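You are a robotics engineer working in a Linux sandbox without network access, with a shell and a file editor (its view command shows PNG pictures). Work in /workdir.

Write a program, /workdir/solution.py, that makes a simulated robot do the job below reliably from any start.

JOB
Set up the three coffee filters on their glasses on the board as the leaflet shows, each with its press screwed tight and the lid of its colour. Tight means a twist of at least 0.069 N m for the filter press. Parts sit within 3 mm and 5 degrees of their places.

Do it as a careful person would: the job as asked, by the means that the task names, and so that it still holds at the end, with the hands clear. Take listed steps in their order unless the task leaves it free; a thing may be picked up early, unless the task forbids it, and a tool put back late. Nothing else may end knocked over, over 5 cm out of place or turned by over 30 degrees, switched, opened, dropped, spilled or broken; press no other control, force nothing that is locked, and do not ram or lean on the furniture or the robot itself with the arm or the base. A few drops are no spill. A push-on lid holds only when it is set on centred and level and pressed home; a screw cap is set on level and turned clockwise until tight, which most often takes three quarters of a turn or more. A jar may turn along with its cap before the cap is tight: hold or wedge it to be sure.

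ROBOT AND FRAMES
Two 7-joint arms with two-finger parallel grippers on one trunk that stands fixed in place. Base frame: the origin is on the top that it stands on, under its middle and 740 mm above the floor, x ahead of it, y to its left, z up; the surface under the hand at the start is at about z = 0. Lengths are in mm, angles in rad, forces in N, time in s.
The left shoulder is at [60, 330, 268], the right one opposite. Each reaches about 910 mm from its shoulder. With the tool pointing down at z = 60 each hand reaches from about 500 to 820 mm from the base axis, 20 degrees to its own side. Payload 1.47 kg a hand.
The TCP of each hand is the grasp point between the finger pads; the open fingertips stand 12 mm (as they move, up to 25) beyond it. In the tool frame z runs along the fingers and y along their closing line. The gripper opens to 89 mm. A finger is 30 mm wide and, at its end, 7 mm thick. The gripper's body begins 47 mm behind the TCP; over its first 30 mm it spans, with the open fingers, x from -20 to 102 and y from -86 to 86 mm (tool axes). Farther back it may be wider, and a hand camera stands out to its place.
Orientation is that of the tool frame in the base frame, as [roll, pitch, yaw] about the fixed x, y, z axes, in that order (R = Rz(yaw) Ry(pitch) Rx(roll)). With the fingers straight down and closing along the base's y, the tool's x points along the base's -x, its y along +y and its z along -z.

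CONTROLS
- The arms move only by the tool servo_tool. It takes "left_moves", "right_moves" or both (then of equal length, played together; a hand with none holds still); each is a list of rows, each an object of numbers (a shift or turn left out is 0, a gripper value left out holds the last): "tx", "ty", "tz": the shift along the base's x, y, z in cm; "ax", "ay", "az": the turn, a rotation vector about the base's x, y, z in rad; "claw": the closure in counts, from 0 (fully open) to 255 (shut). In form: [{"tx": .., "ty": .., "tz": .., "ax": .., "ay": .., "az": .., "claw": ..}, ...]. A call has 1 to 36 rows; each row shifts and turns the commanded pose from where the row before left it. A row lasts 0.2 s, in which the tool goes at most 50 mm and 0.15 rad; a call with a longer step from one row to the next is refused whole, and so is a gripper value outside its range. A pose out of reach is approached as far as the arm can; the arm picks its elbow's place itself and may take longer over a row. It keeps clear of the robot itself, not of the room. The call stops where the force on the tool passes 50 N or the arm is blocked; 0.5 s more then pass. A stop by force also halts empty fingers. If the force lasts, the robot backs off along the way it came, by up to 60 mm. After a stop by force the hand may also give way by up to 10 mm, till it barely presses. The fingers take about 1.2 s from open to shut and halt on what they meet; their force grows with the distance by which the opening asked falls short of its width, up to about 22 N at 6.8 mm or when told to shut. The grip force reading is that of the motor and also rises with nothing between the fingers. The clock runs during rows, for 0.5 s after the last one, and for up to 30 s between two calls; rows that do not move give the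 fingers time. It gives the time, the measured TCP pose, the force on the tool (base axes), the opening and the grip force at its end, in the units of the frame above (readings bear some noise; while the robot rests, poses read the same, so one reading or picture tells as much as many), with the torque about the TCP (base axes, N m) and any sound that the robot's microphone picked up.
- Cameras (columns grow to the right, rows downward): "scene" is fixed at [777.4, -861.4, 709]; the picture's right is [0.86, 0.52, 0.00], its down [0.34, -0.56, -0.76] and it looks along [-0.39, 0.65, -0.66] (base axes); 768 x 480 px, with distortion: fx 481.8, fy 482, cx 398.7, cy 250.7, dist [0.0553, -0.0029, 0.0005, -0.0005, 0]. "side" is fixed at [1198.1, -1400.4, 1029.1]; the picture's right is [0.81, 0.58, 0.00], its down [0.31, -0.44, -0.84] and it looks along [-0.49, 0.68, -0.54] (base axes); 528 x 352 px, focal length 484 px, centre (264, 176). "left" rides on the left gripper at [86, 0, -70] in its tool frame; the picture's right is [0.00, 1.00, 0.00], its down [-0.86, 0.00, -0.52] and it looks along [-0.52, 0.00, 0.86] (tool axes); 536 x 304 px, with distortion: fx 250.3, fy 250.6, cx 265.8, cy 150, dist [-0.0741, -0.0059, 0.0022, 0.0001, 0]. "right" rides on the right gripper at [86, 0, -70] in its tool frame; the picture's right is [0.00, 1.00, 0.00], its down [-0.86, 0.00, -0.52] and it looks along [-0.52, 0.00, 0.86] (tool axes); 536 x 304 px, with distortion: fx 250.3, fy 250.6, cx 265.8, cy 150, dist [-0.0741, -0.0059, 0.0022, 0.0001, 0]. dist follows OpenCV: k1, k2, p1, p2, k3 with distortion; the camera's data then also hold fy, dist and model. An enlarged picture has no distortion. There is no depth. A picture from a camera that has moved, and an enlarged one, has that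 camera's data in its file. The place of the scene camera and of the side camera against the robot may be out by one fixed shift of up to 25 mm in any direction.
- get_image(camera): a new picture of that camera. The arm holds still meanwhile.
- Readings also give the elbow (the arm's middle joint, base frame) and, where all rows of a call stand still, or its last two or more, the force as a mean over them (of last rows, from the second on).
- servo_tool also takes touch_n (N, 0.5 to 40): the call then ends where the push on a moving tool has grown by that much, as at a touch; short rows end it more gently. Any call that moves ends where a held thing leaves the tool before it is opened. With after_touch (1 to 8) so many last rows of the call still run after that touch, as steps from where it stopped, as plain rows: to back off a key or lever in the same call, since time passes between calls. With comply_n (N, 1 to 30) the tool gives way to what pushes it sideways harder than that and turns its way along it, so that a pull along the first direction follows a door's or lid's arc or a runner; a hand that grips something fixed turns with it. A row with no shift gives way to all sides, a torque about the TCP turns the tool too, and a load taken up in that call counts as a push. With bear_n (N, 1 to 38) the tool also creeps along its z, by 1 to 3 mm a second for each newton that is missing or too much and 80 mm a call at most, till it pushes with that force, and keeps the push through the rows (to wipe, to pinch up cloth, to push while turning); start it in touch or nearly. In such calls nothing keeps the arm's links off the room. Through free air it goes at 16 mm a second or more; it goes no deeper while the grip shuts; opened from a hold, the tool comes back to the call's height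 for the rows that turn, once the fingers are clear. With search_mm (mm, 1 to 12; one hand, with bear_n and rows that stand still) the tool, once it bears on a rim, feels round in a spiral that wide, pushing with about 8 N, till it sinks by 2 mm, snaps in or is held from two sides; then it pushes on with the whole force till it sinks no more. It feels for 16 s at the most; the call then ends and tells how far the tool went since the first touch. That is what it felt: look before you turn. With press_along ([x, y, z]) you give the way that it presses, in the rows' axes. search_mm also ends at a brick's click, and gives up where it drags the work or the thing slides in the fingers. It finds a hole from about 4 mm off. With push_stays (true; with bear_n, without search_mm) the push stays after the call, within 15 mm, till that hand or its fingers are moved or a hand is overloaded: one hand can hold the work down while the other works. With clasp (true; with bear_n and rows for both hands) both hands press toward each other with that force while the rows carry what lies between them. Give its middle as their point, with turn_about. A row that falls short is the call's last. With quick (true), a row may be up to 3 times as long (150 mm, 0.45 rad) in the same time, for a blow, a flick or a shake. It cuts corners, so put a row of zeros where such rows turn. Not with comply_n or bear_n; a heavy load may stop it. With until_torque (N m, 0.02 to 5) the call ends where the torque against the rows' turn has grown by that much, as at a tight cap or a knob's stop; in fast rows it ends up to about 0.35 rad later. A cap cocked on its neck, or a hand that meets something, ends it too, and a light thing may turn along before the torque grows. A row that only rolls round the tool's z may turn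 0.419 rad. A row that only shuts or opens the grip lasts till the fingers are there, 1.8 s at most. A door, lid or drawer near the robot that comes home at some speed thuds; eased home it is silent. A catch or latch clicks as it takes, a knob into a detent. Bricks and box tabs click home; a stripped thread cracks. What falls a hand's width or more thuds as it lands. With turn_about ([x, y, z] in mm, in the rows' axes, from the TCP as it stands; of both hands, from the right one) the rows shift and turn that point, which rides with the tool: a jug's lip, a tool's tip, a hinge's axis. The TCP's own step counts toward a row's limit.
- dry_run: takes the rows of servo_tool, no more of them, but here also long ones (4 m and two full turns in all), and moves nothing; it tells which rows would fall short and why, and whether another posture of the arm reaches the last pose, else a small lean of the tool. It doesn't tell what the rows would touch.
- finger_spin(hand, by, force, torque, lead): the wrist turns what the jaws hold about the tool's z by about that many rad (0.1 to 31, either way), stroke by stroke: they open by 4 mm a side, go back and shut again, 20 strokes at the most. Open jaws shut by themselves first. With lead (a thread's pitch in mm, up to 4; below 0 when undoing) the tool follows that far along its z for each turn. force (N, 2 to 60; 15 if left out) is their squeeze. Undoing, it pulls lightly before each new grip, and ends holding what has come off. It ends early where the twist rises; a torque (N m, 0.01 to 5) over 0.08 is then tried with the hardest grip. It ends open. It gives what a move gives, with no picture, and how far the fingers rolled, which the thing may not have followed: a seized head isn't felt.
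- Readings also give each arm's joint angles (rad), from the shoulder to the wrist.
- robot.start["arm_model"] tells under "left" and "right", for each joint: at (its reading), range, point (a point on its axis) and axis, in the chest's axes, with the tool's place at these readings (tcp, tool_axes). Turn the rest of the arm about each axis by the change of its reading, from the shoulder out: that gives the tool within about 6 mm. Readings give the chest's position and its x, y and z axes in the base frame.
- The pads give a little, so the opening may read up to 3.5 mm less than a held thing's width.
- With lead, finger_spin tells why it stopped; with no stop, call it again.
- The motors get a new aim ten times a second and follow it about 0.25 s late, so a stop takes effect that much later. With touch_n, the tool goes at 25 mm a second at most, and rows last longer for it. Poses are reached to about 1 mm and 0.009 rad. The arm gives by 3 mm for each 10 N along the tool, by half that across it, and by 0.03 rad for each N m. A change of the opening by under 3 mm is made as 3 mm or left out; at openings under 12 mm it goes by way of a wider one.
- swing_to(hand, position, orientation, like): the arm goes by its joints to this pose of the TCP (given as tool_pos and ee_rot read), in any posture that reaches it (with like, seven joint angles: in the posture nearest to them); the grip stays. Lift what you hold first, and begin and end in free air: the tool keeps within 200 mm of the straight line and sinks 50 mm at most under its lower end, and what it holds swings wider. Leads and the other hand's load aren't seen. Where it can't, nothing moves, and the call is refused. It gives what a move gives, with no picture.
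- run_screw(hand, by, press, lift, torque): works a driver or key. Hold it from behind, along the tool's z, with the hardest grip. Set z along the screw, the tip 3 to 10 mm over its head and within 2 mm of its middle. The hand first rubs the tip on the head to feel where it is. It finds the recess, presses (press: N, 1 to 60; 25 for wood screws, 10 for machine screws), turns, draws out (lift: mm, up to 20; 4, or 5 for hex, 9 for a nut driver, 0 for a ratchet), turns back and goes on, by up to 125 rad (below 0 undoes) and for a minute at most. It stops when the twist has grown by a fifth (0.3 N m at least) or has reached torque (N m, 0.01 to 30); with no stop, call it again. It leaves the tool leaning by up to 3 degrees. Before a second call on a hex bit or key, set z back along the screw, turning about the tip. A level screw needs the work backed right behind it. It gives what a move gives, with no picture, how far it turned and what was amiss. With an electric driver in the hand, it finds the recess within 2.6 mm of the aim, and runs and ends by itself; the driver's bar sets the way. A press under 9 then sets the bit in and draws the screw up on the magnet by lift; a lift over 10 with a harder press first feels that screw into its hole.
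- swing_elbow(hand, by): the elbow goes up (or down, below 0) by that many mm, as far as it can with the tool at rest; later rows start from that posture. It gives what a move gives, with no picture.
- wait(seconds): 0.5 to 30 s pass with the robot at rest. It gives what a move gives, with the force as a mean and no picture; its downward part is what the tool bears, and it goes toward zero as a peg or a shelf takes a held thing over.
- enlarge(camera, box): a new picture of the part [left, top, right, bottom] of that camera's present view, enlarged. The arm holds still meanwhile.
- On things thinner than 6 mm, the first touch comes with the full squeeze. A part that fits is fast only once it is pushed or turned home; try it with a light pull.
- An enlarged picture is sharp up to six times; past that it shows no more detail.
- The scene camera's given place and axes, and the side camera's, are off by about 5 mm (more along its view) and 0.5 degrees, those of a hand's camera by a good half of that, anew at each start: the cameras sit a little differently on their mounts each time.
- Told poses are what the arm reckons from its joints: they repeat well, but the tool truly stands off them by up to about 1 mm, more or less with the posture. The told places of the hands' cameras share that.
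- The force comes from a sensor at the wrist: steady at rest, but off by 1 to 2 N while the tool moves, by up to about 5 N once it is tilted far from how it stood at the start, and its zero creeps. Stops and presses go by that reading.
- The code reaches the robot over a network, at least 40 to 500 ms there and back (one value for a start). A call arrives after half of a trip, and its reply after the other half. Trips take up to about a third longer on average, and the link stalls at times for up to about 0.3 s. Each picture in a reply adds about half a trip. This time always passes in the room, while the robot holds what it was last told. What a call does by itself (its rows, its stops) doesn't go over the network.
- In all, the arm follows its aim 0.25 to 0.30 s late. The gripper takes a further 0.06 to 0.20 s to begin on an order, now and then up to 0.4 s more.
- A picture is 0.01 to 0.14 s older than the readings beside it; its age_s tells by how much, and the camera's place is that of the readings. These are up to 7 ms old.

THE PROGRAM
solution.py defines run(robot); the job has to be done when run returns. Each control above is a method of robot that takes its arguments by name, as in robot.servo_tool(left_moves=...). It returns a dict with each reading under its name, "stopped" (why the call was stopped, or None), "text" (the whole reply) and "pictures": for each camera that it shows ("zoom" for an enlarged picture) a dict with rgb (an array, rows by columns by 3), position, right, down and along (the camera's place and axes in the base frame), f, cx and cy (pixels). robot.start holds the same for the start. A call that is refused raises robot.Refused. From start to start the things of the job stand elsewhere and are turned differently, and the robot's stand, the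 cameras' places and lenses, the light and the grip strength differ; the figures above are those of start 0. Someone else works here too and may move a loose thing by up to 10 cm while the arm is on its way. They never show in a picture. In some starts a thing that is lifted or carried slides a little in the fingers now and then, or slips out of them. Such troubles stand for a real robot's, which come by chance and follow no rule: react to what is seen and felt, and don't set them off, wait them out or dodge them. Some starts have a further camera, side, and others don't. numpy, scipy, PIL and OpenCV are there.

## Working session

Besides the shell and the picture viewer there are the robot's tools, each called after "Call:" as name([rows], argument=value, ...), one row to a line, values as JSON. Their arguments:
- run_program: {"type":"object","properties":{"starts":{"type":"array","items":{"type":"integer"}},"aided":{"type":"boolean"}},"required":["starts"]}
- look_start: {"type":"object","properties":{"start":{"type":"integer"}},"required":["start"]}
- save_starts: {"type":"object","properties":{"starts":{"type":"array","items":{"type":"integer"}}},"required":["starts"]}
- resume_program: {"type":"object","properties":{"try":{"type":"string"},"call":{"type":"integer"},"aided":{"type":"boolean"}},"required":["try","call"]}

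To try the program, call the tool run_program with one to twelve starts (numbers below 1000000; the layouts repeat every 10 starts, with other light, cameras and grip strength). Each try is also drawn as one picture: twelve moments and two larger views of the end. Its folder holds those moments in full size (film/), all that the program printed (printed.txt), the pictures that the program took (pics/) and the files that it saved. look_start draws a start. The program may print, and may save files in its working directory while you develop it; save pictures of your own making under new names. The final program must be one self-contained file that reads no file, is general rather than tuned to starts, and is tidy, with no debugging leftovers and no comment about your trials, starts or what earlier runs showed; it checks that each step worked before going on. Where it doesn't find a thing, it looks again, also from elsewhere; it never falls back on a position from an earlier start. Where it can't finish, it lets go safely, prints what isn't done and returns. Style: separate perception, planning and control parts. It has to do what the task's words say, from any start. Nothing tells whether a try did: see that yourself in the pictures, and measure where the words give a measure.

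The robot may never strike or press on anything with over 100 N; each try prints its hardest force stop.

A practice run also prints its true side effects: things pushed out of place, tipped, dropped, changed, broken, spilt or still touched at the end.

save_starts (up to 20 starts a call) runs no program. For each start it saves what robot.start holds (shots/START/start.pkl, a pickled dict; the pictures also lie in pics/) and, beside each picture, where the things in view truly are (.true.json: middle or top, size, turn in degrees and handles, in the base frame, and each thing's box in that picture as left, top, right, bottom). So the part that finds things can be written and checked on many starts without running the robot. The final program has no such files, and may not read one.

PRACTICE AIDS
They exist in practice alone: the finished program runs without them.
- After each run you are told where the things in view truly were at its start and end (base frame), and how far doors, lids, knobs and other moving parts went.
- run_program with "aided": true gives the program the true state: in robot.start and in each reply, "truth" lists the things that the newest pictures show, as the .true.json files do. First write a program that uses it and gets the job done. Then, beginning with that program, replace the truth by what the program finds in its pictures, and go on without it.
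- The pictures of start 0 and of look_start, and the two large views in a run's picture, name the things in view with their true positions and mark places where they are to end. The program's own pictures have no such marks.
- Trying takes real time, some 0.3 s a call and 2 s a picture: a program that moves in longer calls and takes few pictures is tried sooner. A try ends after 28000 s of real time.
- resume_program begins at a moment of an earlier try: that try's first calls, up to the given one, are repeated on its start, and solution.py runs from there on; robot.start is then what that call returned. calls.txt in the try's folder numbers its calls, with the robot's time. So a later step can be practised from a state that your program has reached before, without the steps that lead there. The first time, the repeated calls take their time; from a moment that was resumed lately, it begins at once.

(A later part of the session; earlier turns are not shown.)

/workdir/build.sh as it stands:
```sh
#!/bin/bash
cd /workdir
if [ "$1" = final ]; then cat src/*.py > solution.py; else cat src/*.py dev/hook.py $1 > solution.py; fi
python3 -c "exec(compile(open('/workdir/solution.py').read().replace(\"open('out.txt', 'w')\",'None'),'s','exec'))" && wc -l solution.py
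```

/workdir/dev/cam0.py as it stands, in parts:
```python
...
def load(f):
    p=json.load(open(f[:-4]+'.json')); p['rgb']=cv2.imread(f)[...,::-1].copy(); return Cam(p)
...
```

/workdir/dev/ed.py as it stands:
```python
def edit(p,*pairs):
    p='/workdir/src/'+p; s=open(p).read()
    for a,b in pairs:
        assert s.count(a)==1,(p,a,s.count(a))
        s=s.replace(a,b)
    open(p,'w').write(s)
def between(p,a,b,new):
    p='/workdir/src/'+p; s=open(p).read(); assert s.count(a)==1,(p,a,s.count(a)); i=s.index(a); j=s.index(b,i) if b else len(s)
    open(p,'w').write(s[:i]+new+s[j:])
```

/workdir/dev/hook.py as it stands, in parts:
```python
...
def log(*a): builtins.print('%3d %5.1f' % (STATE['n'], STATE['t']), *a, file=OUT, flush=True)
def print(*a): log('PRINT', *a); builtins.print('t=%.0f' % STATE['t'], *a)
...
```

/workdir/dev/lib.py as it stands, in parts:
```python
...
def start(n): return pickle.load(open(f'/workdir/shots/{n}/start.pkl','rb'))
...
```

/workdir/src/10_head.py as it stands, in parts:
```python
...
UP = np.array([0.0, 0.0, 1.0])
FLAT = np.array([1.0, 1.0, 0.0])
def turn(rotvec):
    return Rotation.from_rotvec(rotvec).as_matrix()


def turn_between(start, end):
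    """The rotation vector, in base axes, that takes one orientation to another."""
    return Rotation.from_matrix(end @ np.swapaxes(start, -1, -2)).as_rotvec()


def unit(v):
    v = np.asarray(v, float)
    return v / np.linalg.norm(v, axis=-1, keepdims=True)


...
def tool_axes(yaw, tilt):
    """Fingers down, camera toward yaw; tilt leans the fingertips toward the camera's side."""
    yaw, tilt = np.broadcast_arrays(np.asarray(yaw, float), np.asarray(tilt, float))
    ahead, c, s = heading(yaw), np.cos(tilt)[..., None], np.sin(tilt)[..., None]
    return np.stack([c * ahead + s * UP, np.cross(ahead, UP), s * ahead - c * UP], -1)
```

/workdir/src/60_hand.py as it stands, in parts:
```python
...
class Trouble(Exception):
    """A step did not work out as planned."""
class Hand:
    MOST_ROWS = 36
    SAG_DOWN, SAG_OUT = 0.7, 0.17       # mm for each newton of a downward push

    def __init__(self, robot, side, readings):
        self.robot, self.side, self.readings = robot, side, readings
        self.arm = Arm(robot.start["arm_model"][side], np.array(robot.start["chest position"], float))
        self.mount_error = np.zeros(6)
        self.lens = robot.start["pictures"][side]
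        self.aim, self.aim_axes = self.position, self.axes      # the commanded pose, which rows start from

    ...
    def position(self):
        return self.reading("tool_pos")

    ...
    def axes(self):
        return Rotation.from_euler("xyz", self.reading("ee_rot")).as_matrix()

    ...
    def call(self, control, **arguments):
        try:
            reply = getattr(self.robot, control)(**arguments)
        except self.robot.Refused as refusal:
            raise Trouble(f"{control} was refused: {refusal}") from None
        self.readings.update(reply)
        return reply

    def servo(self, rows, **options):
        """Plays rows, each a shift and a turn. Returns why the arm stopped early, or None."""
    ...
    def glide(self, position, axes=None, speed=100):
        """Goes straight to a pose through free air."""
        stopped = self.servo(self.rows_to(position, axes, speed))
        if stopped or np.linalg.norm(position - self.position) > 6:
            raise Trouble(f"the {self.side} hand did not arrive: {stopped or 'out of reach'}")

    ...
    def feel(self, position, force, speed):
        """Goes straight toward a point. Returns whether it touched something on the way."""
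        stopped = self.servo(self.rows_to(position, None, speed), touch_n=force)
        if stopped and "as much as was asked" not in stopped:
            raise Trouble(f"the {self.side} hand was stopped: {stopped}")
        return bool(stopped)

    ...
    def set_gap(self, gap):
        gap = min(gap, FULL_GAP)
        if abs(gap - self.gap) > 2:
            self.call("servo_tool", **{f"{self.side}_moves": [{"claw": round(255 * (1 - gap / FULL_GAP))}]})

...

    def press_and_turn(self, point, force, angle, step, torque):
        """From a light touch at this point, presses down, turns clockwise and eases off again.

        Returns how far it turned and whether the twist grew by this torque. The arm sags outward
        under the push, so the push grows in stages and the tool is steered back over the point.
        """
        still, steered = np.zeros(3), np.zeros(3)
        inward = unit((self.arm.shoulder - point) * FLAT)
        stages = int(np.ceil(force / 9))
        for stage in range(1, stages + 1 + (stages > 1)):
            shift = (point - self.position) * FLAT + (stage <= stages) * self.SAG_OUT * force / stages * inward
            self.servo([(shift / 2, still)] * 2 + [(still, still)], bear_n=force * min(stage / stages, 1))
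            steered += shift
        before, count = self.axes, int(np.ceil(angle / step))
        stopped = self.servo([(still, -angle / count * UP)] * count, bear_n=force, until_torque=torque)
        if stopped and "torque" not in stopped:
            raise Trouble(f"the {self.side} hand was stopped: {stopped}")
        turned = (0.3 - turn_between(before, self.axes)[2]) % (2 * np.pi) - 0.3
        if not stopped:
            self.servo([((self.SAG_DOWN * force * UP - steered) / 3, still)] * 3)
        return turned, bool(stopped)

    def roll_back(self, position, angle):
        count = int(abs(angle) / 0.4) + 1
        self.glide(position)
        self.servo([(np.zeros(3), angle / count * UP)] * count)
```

```bash
cd /workdir && awk '$1>=352 && $1<=415' runs/026_start7/out.txt | cut -c1-150 | grep -vE "^ *3(6[5-9]|7[0-9]|8[0-8])" ; python3 - <<'EOF'
import pickle,numpy as np
LOG,_=pickle.load(open('/workdir/runs/026_start7/log.pkl','rb'))
for i in (358,363,387,395,396,411,412,427,428):
    sd,c,k,r=LOG[i]; print(i+1,r['left_tool_pos'],r['left_ee_rot'],[(t['name'][-5:],t['centre'],t['tilt']) for t in r['truth'] if abs(t['centre'][0]-360)<10 and t['centre'][2]>40])
EOF
```

```text
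352 501.9    l servo  [357.3 197.8 209.8] F [ 0.1  0.  -0.5] Tz 0.01 gap 18.6  
353 506.5    l servo {'touch_n': 3} [357.5 198.2 174. ] F [ 0.1 -0.2  0. ] Tz 0.00 gap 18.6 stopped in row 20 (left hand): the force on the tool chang
354 507.8    l servo  [357.5 198.2 173.9] F [ 0.1  0.  -0.4] Tz 0.01 gap 32.7  
355 509.3    l servo  [357.4 197.8 248.7] F [ 0.   0.  -0.7] Tz 0.00 gap 32.7  
356 509.3 fit  press moved [ 2.7 -0.4  0. ] tilt 0.0 match 0.36 err [0.9 0.4 0. ] tilt 0
356 509.3 >> screw cpu 36
357 511.7    l servo  [357.4 197.8 248.3] F [-0.2  0.  -0.6] Tz 0.01 gap 0.0  
358 514.3    l swing  [359.9 197.8 224.6] F [-0.4  0.1 -0.4] Tz 0.00 gap 0.0  
360 515.5 fit  gold cup moved [ 1.8 -0.2  0. ] tilt 0.0 match 0.59 err [0.  0.5 0. ] tilt 0
361 516.9    l servo  [359.1 197.6 188.4] F [-0.3  0.2 -0.3] Tz 0.01 gap 0.0  
362 518.6    l servo {'touch_n': 3} [359.1 197.9 183.7] F [-0.2  0.3  0.3] Tz 0.01 gap 0.0 stopped in row 5 (left hand): the force on the tool changed
363 519.9    l servo {'bear_n': 9.0} [359.5 196.8 183.5] F [-0.9  1.5  9.8] Tz 0.01 gap 0.0  
364 523.4    l servo {'bear_n': 9, 'until_torque': 0.11} [359.2 196.5 183.1] F [-1.4  1.   9.3] Tz 0.02 gap 0.0  
389 570.3    l servo  [358.7 197.6 181.9] F [ 0.  -0.3 -0.6] Tz 0.01 gap 0.0  
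390 571.2    l servo  [358.9 197.6 188.8] F [-0.4  0.3 -0.5] Tz 0.00 gap 0.0  
391 572.1    l servo  [359.  197.7 188.6] F [-0.5 -0.2 -0.6] Tz 0.00 gap 0.0  
392 574.2    l servo {'touch_n': 3} [359.6 197.5 181.1] F [-0.3 -0.1 -0.1] Tz 0.00 gap 0.0 stopped in row 7 (left hand): the force on the tool changed
393 575.5    l servo {'bear_n': 9.0} [359.9 197.6 181. ] F [-1.3  0.4 10.2] Tz 0.01 gap 0.0  
394 576.8    l servo {'bear_n': 18.0} [359.3 197.4 180.9] F [-0.5  0.5 18.1] Tz 0.01 gap 0.0  
395 578.1    l servo {'bear_n': 27.0} [359.8 197.3 180.8] F [-2.6  1.  26.9] Tz 0.00 gap 0.0  
396 579.4    l servo {'bear_n': 27} [358.9 197.3 180.8] F [-0.8  0.9 26.4] Tz 0.00 gap 0.0  
397 589.7    l servo {'bear_n': 27, 'until_torque': 0.11} [358.7 195.3 181.2] F [-1.6 -3.6 27.3] Tz 0.03 gap 0.0  
398 591.0    l servo  [358.9 198.  182.9] F [ 0.  -0.3 -0.7] Tz 0.01 gap 0.0  
399 591.9    l servo  [360.1 197.4 188.5] F [ 0.  -0.3 -0.9] Tz 0.00 gap 0.0  
400 593.2    l servo  [359.6 197.1 188.1] F [-0.4 -0.4 -1. ] Tz 0.00 gap 0.0  
401 595.1    l servo {'touch_n': 3} [359.8 197.1 181.1] F [-0.5  0.   0.1] Tz 0.00 gap 0.0 stopped in row 7 (left hand): the force on the tool changed
402 596.5    l servo {'bear_n': 9.0} [359.9 197.3 181. ] F [-0.9 -0.8  9.8] Tz 0.01 gap 0.0  
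403 599.8    l servo {'bear_n': 9, 'until_torque': 0.11} [359.3 197.1 181. ] F [-1.8  0.1 10.1] Tz 0.04 gap 0.0  
404 601.1    l servo  [359.3 196.9 181.8] F [-0.5  0.  -0.7] Tz 0.00 gap 0.0  
405 602.0    l servo  [359.5 196.8 188.5] F [-0.2  0.  -0.6] Tz 0.00 gap 0.0  
406 604.2    l servo  [359.3 197.2 188.7] F [-0.2 -0.2 -0.6] Tz 0.00 gap 0.0  
407 606.2    l servo {'touch_n': 3} [359.4 197.4 181.4] F [-0.5  0.2  0.2] Tz 0.01 gap 0.0 stopped in row 7 (left hand): the force on the tool changed
408 607.5    l servo {'bear_n': 8.0} [359.1 197.3 181.3] F [-0.2 -0.1  7.8] Tz 0.01 gap 0.0  
409 608.8    l servo {'bear_n': 16.0} [359.4 197.4 181.2] F [-1.1  0.3 15.1] Tz 0.01 gap 0.0  
410 610.1    l servo {'bear_n': 24.0} [359.7 197.4 181.1] F [-2.5  0.1 23.3] Tz 0.01 gap 0.0  
411 611.4    l servo {'bear_n': 32.0} [359.7 197.5 181. ] F [-2.7  0.1 31.6] Tz 0.02 gap 0.0  
412 612.7    l servo {'bear_n': 32} [359.3 197.1 181. ] F [-1.6  0.9 31.3] Tz 0.00 gap 0.0  
413 621.2    l servo {'bear_n': 32, 'until_torque': 0.11} [359.1 194.9 181.5] F [-4.1 -3.9 33.3] Tz 0.04 gap 0.0  
414 622.5    l servo  [358.9 197.7 184.1] F [-0.2 -0.1 -0.4] Tz 0.00 gap 0.0  
415 623.4    l servo  [359.8 197.2 188.5] F [-0.5  0.1 -0.7] Tz 0.01 gap 0.0  
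359 [360.0, 197.7, 224.7] [-3.14, 0.004, 1.056] [('glass', [359.0, 197.0, 58.0], 0), ('r cup', [359.0, 197.0, 116.0], 0), ('press', [359.0, 197.0, 137.0], 0)]
364 [359.2, 196.5, 183.1] [-3.14, 0.005, 2.746] [('glass', [359.0, 197.0, 58.0], 0), ('r cup', [360.0, 197.0, 116.0], 0), ('press', [360.0, 197.0, 136.0], 0)]
388 [359.4, 197.6, 181.1] [3.136, -0.003, 0.705] [('glass', [359.0, 197.0, 58.0], 0), ('r cup', [360.0, 198.0, 116.0], 0), ('press', [360.0, 198.0, 134.0], 0)]
396 [358.9, 197.3, 180.8] [3.122, -0.005, 1.037] [('glass', [360.0, 197.0, 58.0], 0), ('r cup', [360.0, 197.0, 116.0], 0), ('press', [360.0, 197.0, 134.0], 0)]
397 [358.7, 195.3, 181.2] [3.136, -0.024, -0.16] [('glass', [360.0, 199.0, 58.0], 1), ('r cup', [360.0, 201.0, 116.0], 1), ('press', [360.0, 201.0, 134.0], 1)]
412 [359.3, 197.1, 181.0] [3.118, -0.005, 1.028] [('glass', [360.0, 198.0, 57.0], 0), ('r cup', [361.0, 198.0, 116.0], 0), ('press', [361.0, 198.0, 134.0], 0)]
413 [359.1, 194.9, 181.5] [3.135, -0.024, -0.169] [('glass', [360.0, 200.0, 58.0], 1), ('r cup', [362.0, 202.0, 116.0], 1), ('press', [362.0, 202.0, 134.0], 1)]
428 [359.5, 197.2, 180.7] [3.116, -0.005, 1.025] [('glass', [360.0, 200.0, 57.0], 0), ('r cup', [361.0, 200.0, 116.0], 0), ('press', [361.0, 200.0, 134.0], 0)]
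429 [359.0, 196.3, 181.4] [3.133, -0.027, -0.175] [('glass', [360.0, 201.0, 58.0], 2), ('r cup', [362.0, 204.0, 117.0], 2), ('press', [362.0, 204.0, 135.0], 2)]
```

```bash
cd /workdir && cat > dev/tight.py <<'EOF'
import pickle,sys,numpy as np,re
from scipy.spatial.transform import Rotation as R
for d in sys.argv[1:]:
    LOG,_=pickle.load(open(d+'/log.pkl','rb'))
    for i,(s,c,k,r) in enumerate(LOG):
        if 'until_torque' in k and k['bear_n']>15:
            p=LOG[i-1][3]; m=re.search(r'row (\d+)',r['stopped'] or '')
            def get(r,n):
                c=[t for t in r.get('truth',[]) if t['name'].endswith(n) and t['centre'][2]>100 and np.hypot(*(np.array(t['centre'][:2])-r[s+'_tool_pos'][:2]))<20]; return c[0] if c else None
            z=R.from_euler('xyz',p[s+'_ee_rot']).as_matrix(); z1=R.from_euler('xyz',r[s+'_ee_rot']).as_matrix()
            a,b,ca,cb=get(p,'press'),get(r,'press'),get(p,'cup'),get(r,'cup')
            w=lambda x:(x+180)%360-180
            sh=np.array([60,330 if s=='left' else -330]); out=np.array(p[s+'_tool_pos'][:2])-sh; reach=np.linalg.norm(out); out/=reach; B=np.array([out,[-out[1],out[0]]])
            print(d[5:],i+1,s[0],'reach %3.0f'%reach,'N',k['bear_n'],'stop %4s'%(m and m.group(1)),'lean(out,side)',(B@z[:2,2]*1000).round(),'in tool',(z[2,:2]*1000).round(),*(('rel %3.0f cup %3.0f'%(w(b['yaw']-a['yaw']-cb['yaw']+ca['yaw']),w(cb['yaw']-ca['yaw'])),'off',(B@(np.array(p[s+'_tool_pos'][:2])-a['centre'][:2])).round(1)) if a and ca else ()),'F',(B@p[s+'_ft_force'][:2]).round(1))
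EOF
python3 dev/tight.py runs/026_start{1,6,7,20,22,24} runs/025_start5 | cut -c1-170 | awk '!/start7 (4[5-9]|5|6)/'
```

```text
026_start1 273 r reach 569 N 27 stop    5 lean(out,side) [21.  1.] in tool [-3. 21.] rel  -7 cup  -2 off [-1.5 -4.1] F [-2.4 -1.4]
026_start1 343 r reach 509 N 27 stop    5 lean(out,side) [19. -2.] in tool [-7. 18.] rel  -8 cup  -2 off [-2.1 -2.7] F [-4.3  0.3]
026_start1 413 r reach 461 N 27 stop    5 lean(out,side) [21.  3.] in tool [-3. 21.] rel  -9 cup   0 off [-1.8 -2.7] F [-1.6  0.2]
026_start6 342 l reach 317 N 27 stop    7 lean(out,side) [20.  3.] in tool [-2. 21.] rel -13 cup  -1 off [1.9 0.5] F [-0.6  0.9]
026_start6 412 l reach 237 N 27 stop    6 lean(out,side) [21. -1.] in tool [ 7. 20.] rel -12 cup  -1 off [ 1.9 -1. ] F [-0.3 -0. ]
026_start6 483 l reach 169 N 27 stop    6 lean(out,side) [15.  9.] in tool [-4. 18.] rel -10 cup  -1 off [-0.8 -0.7] F [-0.8 -0.4]
026_start7 296 l reach 370 N 27 stop None lean(out,side) [23.  8.] in tool [ 2. 25.] rel  -4 cup  -6 off [0.  0.5] F [-1.2  1.8]
026_start7 312 l reach 370 N 32 stop None lean(out,side) [24.  4.] in tool [-2. 25.] rel  -1 cup  -3 off [-0.2 -0.4] F [-2.1  1.6]
026_start7 328 l reach 370 N 36 stop    3 lean(out,side) [28.  4.] in tool [-3. 29.] rel   0 cup   0 off [ 1. -1.] F [-0.3 -0.1]
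026_start7 397 l reach 327 N 27 stop None lean(out,side) [20.  3.] in tool [ 5. 20.] rel -12 cup  -3 off [-1.1 -0.2] F [-1.1  0.5]
026_start7 413 l reach 327 N 32 stop None lean(out,side) [24.  2.] in tool [ 5. 24.] rel  -1 cup  -3 off [-1.2 -1.5] F [-1.8  0.2]
026_start7 429 l reach 328 N 36 stop None lean(out,side) [26.  2.] in tool [ 5. 26.] rel   0 cup  -3 off [-0.2 -3.2] F [-2.1 -1.8]
026_start20 259 r reach 359 N 27 stop    5 lean(out,side) [20. -0.] in tool [-4. 20.] rel  -8 cup   0 off [-0.9  0.8] F [-1.7 -1.3]
026_start20 329 r reach 299 N 27 stop    6 lean(out,side) [18.  1.] in tool [-5. 18.] rel -10 cup  -2 off [0.7 0.8] F [-2.  -1.1]
026_start20 399 r reach 258 N 27 stop    8 lean(out,side) [16. -2.] in tool [ 3. 16.] rel -14 cup  -1 off [1.6 1.7] F [-1.6  0.2]
026_start22 293 r reach 524 N 27 stop    8 lean(out,side) [21.  0.] in tool [-5. 21.] rel -14 cup   0 off [ 1.4 -0.5] F [-1.9  1.1]
026_start22 363 r reach 451 N 27 stop    5 lean(out,side) [24. -1.] in tool [-8. 23.] rel  -9 cup   0 off [ 1.9 -1.5] F [-0.7 -1. ]
026_start22 435 r reach 387 N 27 stop    6 lean(out,side) [22. -2.] in tool [-9. 21.] rel -11 cup   0 off [-0.2 -1.5] F [-1.6  0. ]
026_start24 297 l reach 504 N 27 stop    3 lean(out,side) [22.  4.] in tool [-2. 23.] rel  -5 cup   0 off [ 0.2 -1. ] F [-2.4  1.4]
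026_start24 372 l reach 433 N 27 stop    5 lean(out,side) [22.  6.] in tool [-3. 23.] rel  -7 cup  -1 off [-0.7 -1.7] F [-2.1 -0.7]
026_start24 450 l reach 376 N 27 stop   10 lean(out,side) [19.  9.] in tool [ 5. 21.] rel -18 cup  -2 off [ 0.7 -0.8] F [-2.8  1.4]
025_start5 273 l reach 532 N 27 stop    6 lean(out,side) [34.  0.] in tool [-11.  33.] rel -10 cup  -1 off [-0.1 -0.8] F [-0.3 -0.9]
025_start5 347 l reach 499 N 27 stop None lean(out,side) [25.  4.] in tool [-4. 25.] rel -68 cup  -1 off [ 1.4 -1.9] F [0.7 0.3]
025_start5 362 l reach 499 N 32 stop    6 lean(out,side) [33.  9.] in tool [-2. 34.] rel -11 cup  -1 off [ 0.8 -2.7] F [-2.7 -1.2]
025_start5 438 l reach 477 N 27 stop    5 lean(out,side) [28.  5.] in tool [-4. 28.] rel  -8 cup  -1 off [-0.1 -0.2] F [-0.8  0.2]
```

```bash
cd /workdir && python3 - <<'EOF'
import sys; sys.path.insert(0,'dev')
from ed import *
between('60_hand.py','    def press_and_turn(','    def roll_back(', '''    def press_and_turn(self, point, force, angle, step, torque):
        """From a light touch at this point, presses down, turns clockwise and eases off again.

        Returns how far it turned and whether the twist grew by this torque. The arm sags and leans
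        outward under the push, so the push grows in stages and the tool is steered back each time.
        """
        still, steered, righted = np.zeros((3, 3))
        inward = unit((self.arm.shoulder - point) * FLAT)
        stages = int(np.ceil(force / 9))
        for stage in range(1, stages + 1 + (stages > 1)):
            more = (stage <= stages) * force / stages * inward
            shift = (point - self.position) * FLAT + self.SAG_OUT * more
            rotation = (stages > 1) * np.cross(self.axes[:, 2], self.SAG_LEAN * more - UP)
            self.servo([(shift / 2, rotation / 2)] * 2 + [(still, still)], bear_n=force * min(stage / stages, 1))
            steered, righted = steered + shift, righted + rotation
        before, count = self.axes, int(np.ceil(angle / step))
        stopped = self.servo([(still, -angle / count * turn(righted) @ UP)] * count, bear_n=force, until_torque=torque)
        if stopped and "torque" not in stopped:
            raise Trouble(f"the {self.side} hand was stopped: {stopped}")
        turned = (0.3 - turn_between(before, self.axes)[2]) % (2 * np.pi) - 0.3
        if not stopped:
            self.servo([((self.SAG_DOWN * force * UP - steered) / 3, -righted / 3)] * 3)
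        return turned, bool(stopped)

''')
edit('60_hand.py',('    SAG_DOWN, SAG_OUT = 0.7, 0.17       # mm for each newton of a downward push','    SAG_DOWN, SAG_OUT, SAG_LEAN = 0.7, 0.17, 0.0008     # mm and rad for each newton of a downward push'))
EOF
cat > dev/x_tight.py <<'EOF'
def run(robot):
    st = pickle.load(open('/workdir/shots/7/start.pkl', 'rb'))
    readings = dict(robot.start)
    robot.start.update({k: st[k] for k in ('arm_model', 'pictures')})
    h = Hand(robot, 'left', readings)
    knob0 = np.array([359.3, 197.5, 184.5]); yaw0 = np.arctan2(h.axes[1, 0], h.axes[0, 0])
    def truth():
        T = LOG[-1][3].get('truth', []); return [(t['name'][-3:], t['centre'][:2], t['yaw']) for t in T if abs(t['centre'][0] - 360) < 12 and t['centre'][2] > 100]
    h.call('get_image', camera='left')
    for dyaw, off, force, tq in [(0, (0, 0), 27, .11), (0, (0, 0), 27, .11), (-1.5, (0, 0), 27, .11), (0, (2, 0), 27, .11), (0, (-2, 0), 27, .11), (0, (0, 2), 27, .11), (0, (0, -2), 27, .11),
                          (-1.5, (2, 0), 27, .11), (-1.5, (0, -2), 27, .11), (-.8, (-2, 2), 27, .11), (0, (0, 0), 27, .14), (-1.5, (0, 0), 27, .14), (0, (0, 0), 20, .11), (-1.5, (0, 0), 20, .11)]:
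        knob = knob0 + [*off, 0]
        h.glide(knob + 4 * UP, tool_axes(yaw0 + dyaw, 0)); h.feel(knob - 8 * UP, 3, 10)
        turned, firm = h.press_and_turn(knob, force, 0.5, 0.04, tq)
        j = -1 if firm else -2; z = Rotation.from_euler('xyz', LOG[j - 1][3]['left_ee_rot']).as_matrix()[:2, 2] * 1000
        builtins.print(dyaw, off, force, tq, 'firm', firm, 'turned %.2f' % turned, 'lean', z, 'Tz', LOG[j][3]['left_wrist_torque'][2], truth())
        h.glide(knob + 4 * UP)
EOF
./build.sh dev/x_tight.py; grep -n "^39[0-2]\b" runs/026_start7/calls.txt | cut -c1-150; sed -n 391,393p runs/026_start7/calls.txt | cut -c1-150
```

```text
1968 solution.py
390:390 571.2 s servo_tool
391:391 572.1 s servo_tool
392:392 574.2 s servo_tool
391 572.1 s servo_tool
392 574.2 s servo_tool
393 575.5 s servo_tool
```

Call:
resume_program(try="026_start7", call=391, aided=true)

```text
start 7: the program ran to its end; ended at 805 s after 126 calls; force stops 0; side effects: none; picture: runs/027_start7/film.png
truly, at the start (base frame, mm): serving board middle [359.0, 198.0, 14.0], turned -134.0 degrees; small glass middle [550.0, 303.0, 38.0], turned -157.0 degrees; red filter cup middle [219.0, -84.0, 27.0], turned -141.0 degrees; red filter lid middle [485.0, 472.0, 21.0], turned -154.0 degrees; small glass middle [613.0, 367.0, 38.0], turned -151.0 degrees; gold filter cup middle [102.0, -153.0, 27.0], turned -150.0 degrees; gold filter lid middle [320.0, 372.0, 21.0], turned -111.0 degrees; small glass middle [757.0, 384.0, 38.0], turned -163.0 degrees; blue filter cup middle [255.0, 0.0, 27.0], turned -135.0 degrees; blue filter lid middle [631.0, 487.0, 21.0], turned -154.0 degrees; filter press middle [154.0, 118.0, 23.0], turned -99.0 degrees; filter press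 middle [182.0, 41.0, 23.0], turned -114.0 degrees; leaflet middle [576.0, 49.0, 133.0], turned -146.0 degrees
truly, at the end (base frame, mm): serving board middle [359.0, 198.0, 14.0], turned -134.0 degrees; small glass middle [293.0, 128.0, 58.0], turned -175.0 degrees; red filter cup middle [425.0, 268.0, 116.0], turned 127.0 degrees; red filter lid middle [485.0, 472.0, 21.0], turned -154.0 degrees; small glass middle [360.0, 198.0, 58.0], turned -164.0 degrees; gold filter cup middle [359.0, 198.0, 116.0], turned -51.0 degrees; gold filter lid middle [320.0, 372.0, 21.0], turned -111.0 degrees; small glass middle [424.0, 268.0, 58.0], turned -176.0 degrees; blue filter cup middle [292.0, 128.0, 116.0], turned -75.0 degrees; blue filter lid middle [631.0, 487.0, 21.0], turned -154.0 degrees; filter press middle [154.0, 118.0, 23.0], turned -99.0 degrees; filter press middle [359.0, 198.0, 134.0], turned -116.0 degrees; filter press middle [425.0, 268.0, 134.0], turned -122.0 degrees; leaflet middle [576.0, 49.0, 133.0], turned -146.0 degrees
0 (0, 0) 27 0.11 firm False turned 0.49 lean [ 0.3 -0.2] Tz 0.06 [('cup', [359.0, 197.0], -25.0), ('ess', [359.0, 197.0], -84.0)]
0 (0, 0) 27 0.11 firm False turned 0.49 lean [ 1.4 -0.8] Tz 0.06 [('cup', [360.0, 197.0], -27.0), ('ess', [360.0, 197.0], -86.0)]
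-1.5 (0, 0) 27 0.11 firm False turned 0.50 lean [-1.5  1.4] Tz 0.09 [('cup', [360.0, 198.0], -30.0), ('ess', [360.0, 198.0], -89.0)]
0 (2, 0) 27 0.11 firm False turned 0.50 lean [3.4 2.6] Tz 0.09 [('cup', [361.0, 197.0], -32.0), ('ess', [361.0, 197.0], -91.0)]
0 (-2, 0) 27 0.11 firm False turned 0.49 lean [ 0.4 -0.2] Tz 0.06 [('cup', [359.0, 198.0], -34.0), ('ess', [359.0, 198.0], -93.0)]
0 (0, 2) 27 0.11 firm False turned 0.49 lean [4.6 0.7] Tz 0.06 [('cup', [360.0, 199.0], -37.0), ('ess', [360.0, 199.0], -96.0)]
0 (0, -2) 27 0.11 firm False turned 0.49 lean [1.7 3.6] Tz 0.07 [('cup', [360.0, 198.0], -39.0), ('ess', [360.0, 198.0], -98.0)]
-1.5 (2, 0) 27 0.11 firm False turned 0.50 lean [-0.7 -1.4] Tz 0.08 [('cup', [361.0, 198.0], -41.0), ('ess', [361.0, 198.0], -101.0)]
-1.5 (0, -2) 27 0.11 firm False turned 0.50 lean [2.5 0.5] Tz 0.07 [('cup', [359.0, 198.0], -43.0), ('ess', [359.0, 198.0], -103.0)]
-0.8 (-2, 2) 27 0.11 firm False turned 0.49 lean [4.  0.5] Tz 0.07 [('cup', [361.0, 199.0], -45.0), ('ess', [361.0, 199.0], -104.0)]
0 (0, 0) 27 0.14 firm False turned 0.49 lean [2.4 0.9] Tz 0.06 [('cup', [359.0, 199.0], -47.0), ('ess', [359.0, 199.0], -107.0)]
-1.5 (0, 0) 27 0.14 firm False turned 0.50 lean [0.7 1.4] Tz 0.06 [('cup', [359.0, 199.0], -49.0), ('ess', [359.0, 199.0], -108.0)]
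0 (0, 0) 20 0.11 firm False turned 0.49 lean [-3.1  1.8] Tz 0.06 [('cup', [361.0, 198.0], -50.0), ('ess', [361.0, 198.0], -114.0)]
-1.5 (0, 0) 20 0.11 firm True turned 0.08 lean [-1.6 -3.2] Tz 0.0 [('cup', [359.0, 198.0], -51.0), ('ess', [359.0, 198.0], -116.0)]
```

```bash
cd /workdir && cat > dev/x_tight.py <<'EOF'
def run(robot):
    st = pickle.load(open('/workdir/shots/7/start.pkl', 'rb'))
    readings = dict(robot.start)
    robot.start.update({k: st[k] for k in ('arm_model', 'pictures')})
    h = Hand(robot, 'left', readings)
    knob0 = np.array([359.3, 197.5, 184.5]); yaw0 = np.arctan2(h.axes[1, 0], h.axes[0, 0])
    def truth():
        T = LOG[-1][3].get('truth', []); return [t for n in ('cup', 'press') for t in T if abs(t['centre'][0] - 360) < 12 and t['centre'][2] > 100 and t['name'].endswith(n)]
    h.call('get_image', camera='left')
    for gap in (10, 6, 13, 0):
      h.set_gap(gap)
      for dyaw, off, force, tq in [(0, (0, 0), 27, .13), (-1.5, (0, 0), 27, .13), (0, (2, 0), 27, .13), (0, (0, -2), 27, .13), (-1.5, (-2, 0), 27, .13), (0, (0, 0), 20, .13), (-1.5, (0, 0), 20, .13), (0, (0, 0), 34, .13)]:
        knob = knob0 + [*off, 0]; c0, p0 = truth()
        h.glide(knob + 4 * UP, tool_axes(yaw0 + dyaw, 0)); h.feel(knob - 8 * UP, 3, 10); z0 = h.position[2]
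        turned, firm = h.press_and_turn(knob, force, 0.4, 0.04, tq)
        j = -1 if firm else -2; c, p = truth()
        builtins.print('gap', gap, LOG[j - 1][3]['left_finger_gap'], dyaw, off, force, 'z', z0, LOG[j - 1][3]['left_tool_pos'][2], 'firm', int(firm), 'turned %.0f' % np.degrees(turned), 'Tz', LOG[j][3]['left_wrist_torque'][2], 'cup', c['yaw'] - c0['yaw'], 'rel', (p['yaw'] - c['yaw'] + 180) % 360 - 180, c['centre'][:2])
        h.glide(knob + 4 * UP)
EOF
./build.sh dev/x_tight.py
```

```text
1969 solution.py
```

Call:
resume_program(try="026_start7", call=391, aided=true)

```text
start 7: the program ran to its end; ended at 1094 s after 286 calls; force stops 0; side effects: none; picture: runs/028_start7/film.png
truly, at the start (base frame, mm): serving board middle [359.0, 198.0, 14.0], turned -134.0 degrees; small glass middle [550.0, 303.0, 38.0], turned -157.0 degrees; red filter cup middle [219.0, -84.0, 27.0], turned -141.0 degrees; red filter lid middle [485.0, 472.0, 21.0], turned -154.0 degrees; small glass middle [613.0, 367.0, 38.0], turned -151.0 degrees; gold filter cup middle [102.0, -153.0, 27.0], turned -150.0 degrees; gold filter lid middle [320.0, 372.0, 21.0], turned -111.0 degrees; small glass middle [757.0, 384.0, 38.0], turned -163.0 degrees; blue filter cup middle [255.0, 0.0, 27.0], turned -135.0 degrees; blue filter lid middle [631.0, 487.0, 21.0], turned -154.0 degrees; filter press middle [154.0, 118.0, 23.0], turned -99.0 degrees; filter press middle [182.0, 41.0, 23.0], turned -114.0 degrees; leaflet middle [576.0, 49.0, 133.0], turned -146.0 degrees
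truly, at the end (base frame, mm): serving board middle [359.0, 198.0, 14.0], turned -134.0 degrees; small glass middle [293.0, 128.0, 58.0], turned -175.0 degrees; red filter cup middle [425.0, 268.0, 116.0], turned 127.0 degrees; red filter lid middle [485.0, 472.0, 21.0], turned -154.0 degrees; small glass middle [360.0, 198.0, 58.0], turned 179.0 degrees; gold filter cup middle [361.0, 198.0, 116.0], turned -99.0 degrees; gold filter lid middle [320.0, 372.0, 21.0], turned -111.0 degrees; small glass middle [424.0, 268.0, 58.0], turned -176.0 degrees; blue filter cup middle [293.0, 128.0, 116.0], turned -75.0 degrees; blue filter lid middle [631.0, 487.0, 21.0], turned -154.0 degrees; filter press middle [154.0, 118.0, 23.0], turned -99.0 degrees; filter press middle [361.0, 198.0, 134.0], turned -171.0 degrees; filter press middle [425.0, 268.0, 134.0], turned -122.0 degrees; leaflet middle [576.0, 49.0, 133.0], turned -146.0 degrees
5 (0, 0) 20 z 181.7 181.1 firm 0 turned 23 Tz -0.03 cup -1.0 rel -61.0 [360.0, 198.0]
gap 10 10.3 0 (0, 0) 34 z 181.8 181.2 firm 0 turned 23 Tz 0.07 cup -2.0 rel -66.0 [361.0, 197.0]
gap 6 6.1 0 (0, 0) 27 z 181.8 181.3 firm 1 turned 19 Tz 0.01 cup -2.0 rel -70.0 [360.0, 197.0]
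gap 6 6.1 -1.5 (0, 0) 27 z 181.7 181.2 firm 1 turned 22 Tz 0.01 cup -2.0 rel -71.0 [360.0, 198.0]
gap 6 6.1 0 (2, 0) 27 z 181.6 181.4 firm 1 turned 17 Tz 0.01 cup -1.0 rel -72.0 [360.0, 198.0]
gap 6 6.1 0 (0, -2) 27 z 181.6 181.3 firm 1 turned 7 Tz 0.01 cup 0.0 rel -72.0 [361.0, 197.0]
gap 6 6.5 -1.5 (-2, 0) 27 z 181.7 181.4 firm 1 turned 7 Tz 0.02 cup -1.0 rel -72.0 [360.0, 198.0]
gap 6 6.1 0 (0, 0) 20 z 181.7 181.6 firm 0 turned 23 Tz 0.06 cup -8.0 rel -72.0 [361.0, 197.0]
gap 6 6.1 -1.5 (0, 0) 20 z 181.4 181.4 firm 0 turned 22 Tz 0.05 cup -1.0 rel -72.0 [360.0, 197.0]
gap 6 6.1 0 (0, 0) 34 z 181.8 181.4 firm 1 turned 15 Tz 0.01 cup -1.0 rel -72.0 [361.0, 198.0]
gap 13 9.1 0 (0, 0) 27 z 181.8 181.4 firm 1 turned 17 Tz 0.0 cup -2.0 rel -72.0 [361.0, 197.0]
gap 13 14.4 -1.5 (0, 0) 27 z 181.7 180.7 firm 1 turned 3 Tz 0.01 cup -2.0 rel -71.0 [360.0, 198.0]
gap 13 12.5 0 (2, 0) 27 z 181.8 181.2 firm 1 turned 6 Tz 0.0 cup -2.0 rel -71.0 [360.0, 199.0]
gap 13 9.9 0 (0, -2) 27 z 181.7 181.3 firm 0 turned 23 Tz 0.06 cup -1.0 rel -72.0 [361.0, 198.0]
gap 13 8.4 -1.5 (-2, 0) 27 z 181.8 181.2 firm 0 turned 23 Tz 0.05 cup 0.0 rel -72.0 [360.0, 197.0]
gap 13 13.3 0 (0, 0) 20 z 182.0 181.1 firm 0 turned 22 Tz 0.07 cup -5.0 rel -72.0 [360.0, 196.0]
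gap 13 13.7 -1.5 (0, 0) 20 z 181.8 180.8 firm 0 turned 23 Tz 0.04 cup 0.0 rel -72.0 [359.0, 197.0]
gap 13 13.7 0 (0, 0) 34 z 181.7 181.0 firm 0 turned 23 Tz 0.06 cup -3.0 rel -72.0 [359.0, 197.0]
gap 0 0.0 0 (0, 0) 27 z 181.2 180.9 firm 1 turned 16 Tz 0.0 cup -1.0 rel -71.0 [361.0, 197.0]
gap 0 0.0 -1.5 (0, 0) 27 z 181.0 180.8 firm 0 turned 23 Tz 0.09 cup -1.0 rel -72.0 [360.0, 198.0]
gap 0 0.0 0 (2, 0) 27 z 181.4 181.0 firm 0 turned 23 Tz 0.09 cup -2.0 rel -71.0 [360.0, 198.0]
gap 0 0.0 0 (0, -2) 27 z 181.2 180.9 firm 0 turned 23 Tz 0.07 cup -1.0 rel -72.0 [359.0, 198.0]
gap 0 0.0 -1.5 (-2, 0) 27 z 181.2 180.9 firm 0 turned 23 Tz 0.05 cup -2.0 rel -71.0 [361.0, 198.0]
gap 0 0.0 0 (0, 0) 20 z 181.2 180.9 firm 0 turned 22 Tz 0.08 cup -13.0 rel -71.0 [361.0, 197.0]
gap 0 0.0 -1.5 (0, 0) 20 z 181.0 180.8 firm 1 turned 16 Tz 0.02 cup -8.0 rel -72.0 [361.0, 198.0]
gap 0 0.0 0 (0, 0) 34 z 181.0 180.8 firm 0 turned 23 Tz 0.03 cup -2.0 rel -72.0 [361.0, 198.0]
```

```bash
cd /workdir && head -8 runs/028_start7/printed.txt | cut -c1-140; ls runs | tr '\n' ' '; ls dev
```

```text
gap 10 10.3 0 (0, 0) 27 z 182.0 181.1 firm 0 turned 23 Tz 0.04 cup -1.0 rel -59.0 [359.0, 198.0]
gap 10 10.3 -1.5 (0, 0) 27 z 181.8 181.1 firm 0 turned 23 Tz 0.05 cup -3.0 rel -61.0 [360.0, 198.0]
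gap 10 10.3 0 (2, 0) 27 z 182.0 181.3 firm 0 turned 22 Tz 0.05 cup -2.0 rel -61.0 [361.0, 199.0]
gap 10 10.3 0 (0, -2) 27 z 181.8 181.4 firm 0 turned 23 Tz 0.09 cup -3.0 rel -61.0 [360.0, 198.0]
gap 10 10.3 -1.5 (-2, 0) 27 z 182.0 181.3 firm 0 turned 23 Tz 0.09 cup -2.0 rel -60.0 [360.0, 198.0]
gap 10 9.9 0 (0, 0) 20 z 181.9 181.4 firm 0 turned 23 Tz 0.07 cup -1.0 rel -61.0 [360.0, 198.0]
gap 10 9.9 -1.5 (0, 0) 20 z 181.7 181.1 firm 0 turned 23 Tz -0.03 cup -1.0 rel -61.0 [360.0, 198.0]
gap 10 10.3 0 (0, 0) 34 z 181.8 181.2 firm 0 turned 23 Tz 0.07 cup -2.0 rel -66.0 [361.0, 197.0]
002_start3 003_start3 004_start3 005_start3 006_start3 007_start3 008_start3 009_start3 010_start3 011_start3 012_start3 013_start3 014_start3 015_start3 016_start3 017_start3 018_start3 019_start3 020_start3 021_start3 022_start0 022_start1 022_start2 022_start3 023_start2 024_start2 025_start1 025_start2 025_start4 025_start5 026_start1 026_start20 026_start22 026_start24 026_start6 026_start7 026_start8 026_start9 027_start7 028_start7 am3.py
base.py
brief.sh
cam0.py
col.py
dry.py
e1.py
e2.py
e3.py
e4.py
e5.py
e6.py
e7.py
e8.py
e9.py
ed.py
exp.py
feas.py
follow.py
hook.py
kin0.py
layouts.py
lib.py
map.py
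moved.py
screwlog.py
showfit.py
swings.py
tight.py
why.py
why2.py
x_tight.py
```

```bash
cd /workdir && for f in dev/e[2-9].py; do echo "--- $f"; grep -nE "finger_spin|bear_n|until_torque|claw" $f | cut -c1-170 | head -6; done; for r in 005 006 007 008 009 010 011 012; do echo "== $r"; head -c 700 runs/${r}_start3/printed.txt; echo; done
```

```text
--- dev/e2.py
--- dev/e3.py
--- dev/e4.py
27:            r=b.call('finger_spin',hand=h,**k); b.show('spin %s'%k,h,r); print({k:v for k,v in r.items() if not k.startswith(('left','right','chest','text','truth'))})
--- dev/e5.py
8:            r=b.call('servo_tool',right_moves=[dict()]*4,bear_n=F); b.show('bear',h,r)
10:                r=b.call('servo_tool',right_moves=[dict(az=-.04)]*6+[dict()]*3,bear_n=F); b.show('turn',h,r)
12:        r=b.call('servo_tool',right_moves=[dict()]*4,bear_n=38); b.show('bear',h,r)
14:            r=b.call('servo_tool',right_moves=[dict(az=.02)]*2+[dict()]*3,bear_n=38); b.show('undo',h,r)
--- dev/e6.py
--- dev/e7.py
12:            go('shut',[dict(claw=255)])
13:            r=go('turn',[dict(az=-.2,tz=-.003)]*13,until_torque=.05); state()
15:            go('back',[dict(claw=163)]+[dict(az=.4,tz=.003)]*6+[dict(az=.2)])
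17:        go('back',[dict(claw=163)]); go('rest',[dict()]*3)
19:        go('shut',[dict(claw=255)]); go('rest',[dict()]*3)
--- dev/e8.py
13:            go('bear',[dict()]*4,bear_n=F)
15:                go('step',[dict(az=-.04)]*4+[dict()]*3,bear_n=F)
--- dev/e9.py
23:        r=b.call('servo_tool',left_moves=[dict()]*6,bear_n=20); b.show('bear',h,r); state(ring); b.zoom(o,ring+UP*160,100)
== 005
elbow None t 1.3 [405.1, 222.8, 260.4] [-3.136, 0.001, -3.14] [0.834, -0.44, -0.461, 2.325, -0.199, 1.22, -2.66] [22.0, 406.0, 553.1] wall 0.7
0, 0.0, 0.0]
right_wrist_torque: [0.0, 0.01, 0.0]
right_finger_gap: 88.8
right_grip_force: 0.1
right_joint angles: [0.648, -0.188, 0.037, 2.054, 0.007, 1.274, -2.459]
right_elbow: [56.0, -331.1, 565.9]
chest position: [-0.2, 0.1, 268.0]
chest axes: [[1.0, 0.0, 0.0], [0.0, 1.0, 0.0], [0.0, 0.0, 1.0]]
elbow None t 2.6 [405.2, 222.8, 261.0] [-3.138, 0.002, -3.14] [0.487, -0.396, -0.164, 2.328, -0.065, 1.203, -2.78] [6.9, 368.0, 558.0] wall 0.6
swing None t 6.8 [399.8, 249.9, 300.2] [3.14, 0.002, -0.002] [0.195, -0.442, 0.028, 2.258, 0.016, 1.326, 0.216] 
== 006
1 goto [ 300. -300.  420.] n=1 right p [300.0, -300.1, 420.3] F [-0.3, 0.0, -0.1] T [0.0, -0.05, 0.0] gap 88.8 0.1 t 3.6  []
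2 goto [ 606. -102.  150.] n=1 right p [605.8, -101.5, 150.2] F [-0.3, 0.1, 0.5] T [-0.01, -0.06, 0.0] gap 88.8 0.0 t 6.0  []
3 gap 85 right p [605.7, -101.8, 149.9] F [-0.4, -0.1, 0.1] T [0.01, -0.06, 0.0] gap 84.7 0.0 t 7.4  []
4 move [ 606. -102.  135.] right p [607.0, -102.4, 135.2] F [-0.6, -0.4, 0.4] T [0.06, -0.09, 0.0] gap 84.7 0.1 t 8.3  []
6 move [ 606. -102.   65.] right p [605.4, -101.6, 65.3] F [-0.4, -0.2, 0.2] T [0.03, -0.06, -0.01] gap 84.7 0.0 t 10.2  []
7 gap 0 right p [605.4, -101.7, 65.5] F [-0.2, -0.2, 0.3] T [0.03, -0.05, 0.0] gap 52.5 27.3 t 12.2
== 007
Traceback (most recent call last):
  File "solution.py", line 367, in run
    carry(A([606,-102,0.]),65,85,20,'glass',0,75)
    ~~~~~^^^^^^^^^^^^^^^^^^^^^^^^^^^^^^^^^^^^^^^^
  File "solution.py", line 356, in carry
    b.goto('left',p,yaw,tilt); b.zoom('left',[560,-60,330+(lo+hi)/2],hi-lo+25)
    ~~~~~~^^^^^^^^^^^^^^^^^^^
  File "solution.py", line 318, in goto
    assert c.max()>0,(c,ok)
           ^^^^^^^^^
AssertionError: (array([-99.  , -99.  , -99.  ,  -8.12, -99.  ]), arra
== 008

== 009

== 010

== 011

== 012
```

```bash
cd /workdir && cat dev/e7.py | cut -c1-170; for r in 013 014 015 016 017 018; do echo "== $r"; ls runs/${r}_start3 | tr '\n' ' '; echo; cat runs/${r}_start3/out.txt 2>/dev/null | grep -E "spin|bear|turn" | tail -4 | cut -c1-200; done
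```

```text
def run(robot):
    b=Bot(robot); A=np.array; h='right'; o='left'
    ring=A([453.6,25.4,0.])
    def state():
        b.call('get_image',camera=h); T=[t for t in b.st['truth'] if np.linalg.norm((A(t['centre'])-ring)[:2])<10]; print('      ',[(t['name'],t['centre'],t['yaw'],t['til
    def go(tag,rows,**k):
        r=b.call('servo_tool',right_moves=rows,**k); b.show(tag,h,r); print('          holder',b.st['left_ft_force'],b.st['left_wrist_torque'],'yaw',b.st['right_ee_rot'][
    try:
        b.gap(o,0); state()
        go('back',[dict(az=.3)]*2)
        for s in range(10):
            go('shut',[dict(claw=255)])
            r=go('turn',[dict(az=-.2,tz=-.003)]*13,until_torque=.05); state()
            if r['stopped']: break
            go('back',[dict(claw=163)]+[dict(az=.4,tz=.003)]*6+[dict(az=.2)])
        go('rest',[dict()]*3)
        go('back',[dict(claw=163)]); go('rest',[dict()]*3)
        b.move(h,ring+UP*172,tool_axes(.5,0)); go('rest',[dict()]*3); state()
        go('shut',[dict(claw=255)]); go('rest',[dict()]*3)
        for i in range(24):
            go('step',[dict(az=-.03)]*2+[dict()]*3)
            if i%3==2: state()
        for i in range(12):
            go('undo',[dict(az=.02)]*2+[dict()]*3)
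            if i%3==2: state()
    finally:
        b.save()
== 013
calls.txt film film.png log.pkl out.txt pics printed.txt solution.py 
== 014
calls.txt film film.png log.pkl out.txt pics printed.txt solution.py 
21 turn right p [453.8, 25.8, 173.0] F [2.3, 2.2, 0.3] T [0.15, -0.01, 0.01] gap 18.9 27.8 t 123.4  []
25 turn right p [453.9, 25.6, 173.2] F [1.6, 2.6, 0.1] T [0.07, -0.09, 0.0] gap 18.9 27.8 t 132.4  []
29 turn right p [453.7, 25.6, 173.6] F [1.5, 2.4, 0.3] T [0.11, -0.07, 0.01] gap 18.9 28.1 t 139.9  []
33 turn right p [453.3, 25.0, 173.4] F [-0.5, 0.7, 0.2] T [-0.03, -0.08, -0.09] gap 18.9 28.0 t 145.7 stopped in row 3 (right hand): the torque grew by the amount asked; the commanded pose is now the 
== 015
calls.txt film film.png log.pkl out.txt pics printed.txt solution.py 
10 bear right p [455.1, 27.5, 182.3] F [-3.0, -1.9, 16.0] T [-0.06, 0.05, -0.01] gap 0.0 22.5 t 230.6  []
16 bear right p [456.4, 28.6, 182.2] F [-4.2, -2.9, 26.0] T [-0.14, 0.14, 0.04] gap 0.0 22.1 t 238.8  []
22 bear right p [457.9, 29.7, 182.6] F [-3.9, -4.2, 33.8] T [-0.06, 0.22, 0.1] gap 0.0 21.7 t 247.1  []
== 016
calls.txt film film.png log.pkl out.txt pics printed.txt solution.py 
== 017
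calls.txt film film.png log.pkl out.txt pics printed.txt solution.py 
37 bear left p [455.8, 24.5, 204.8] F [-1.6, 2.0, 19.8] T [0.08, 0.16, 0.0] gap 0.0 18.9 t 310.7  ['stops so far: 1']
== 018
calls.txt film film.png log.pkl out.txt pics printed.txt solution.py 
```

```bash
cd /workdir && cat > dev/x_tight.py <<'EOF'
def run(robot):
    st = pickle.load(open('/workdir/shots/7/start.pkl', 'rb'))
    readings = dict(robot.start)
    robot.start.update({k: st[k] for k in ('arm_model', 'pictures')})
    h = Hand(robot, 'left', readings)
    knob0 = np.array([359.3, 197.5, 175.0]); yaw0 = np.arctan2(h.axes[1, 0], h.axes[0, 0])
    def truth():
        T = LOG[-1][3].get('truth', []); return [t for n in ('cup', 'press') for t in T if abs(t['centre'][0] - 360) < 12 and t['centre'][2] > 100 and t['name'].endswith(n)]
    h.call('get_image', camera='left')
    for dyaw, off, force, tq in [(0, (0, 0), 12, .13), (0, (0, 0), 16, .13), (0, (0, 0), 20, .13), (-1.5, (0, 0), 20, .13), (0, (0, 0), 24, .13), (-1.5, (0, 0), 24, .13), (0, (0, 0), 28, .13), (0, (2, 0), 24, .13), (0, (0, 2), 24, .13), (0, (0, 0), 34, .13)]:
        knob = knob0 + [*off, 0]; c0, p0 = truth()
        h.set_gap(32); h.glide(knob + 14 * UP, tool_axes(yaw0 + dyaw, 0)); h.feel(knob, 3, 25); h.set_gap(0); z0 = h.position[2]; n0 = len(LOG)
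        turned, firm = h.press_and_turn(knob, force, 0.4, 0.04, tq)
        j = -1 if firm else -2; c, p = truth()
        builtins.print(dyaw, off, force, 'z', z0, [l[3]['left_tool_pos'][2] for l in LOG[n0:]], 'firm', int(firm), 'turned %.0f' % np.degrees(turned), 'Tz', LOG[j][3]['left_wrist_torque'][2], 'cup', c['yaw'] - c0['yaw'], 'rel', (p['yaw'] - c['yaw'] + 180) % 360 - 180, c['centre'][:2], LOG[-1][3]['left_grip_force'])
        h.set_gap(32); h.glide(knob + 14 * UP)
EOF
./build.sh dev/x_tight.py
```

```text
1967 solution.py
```

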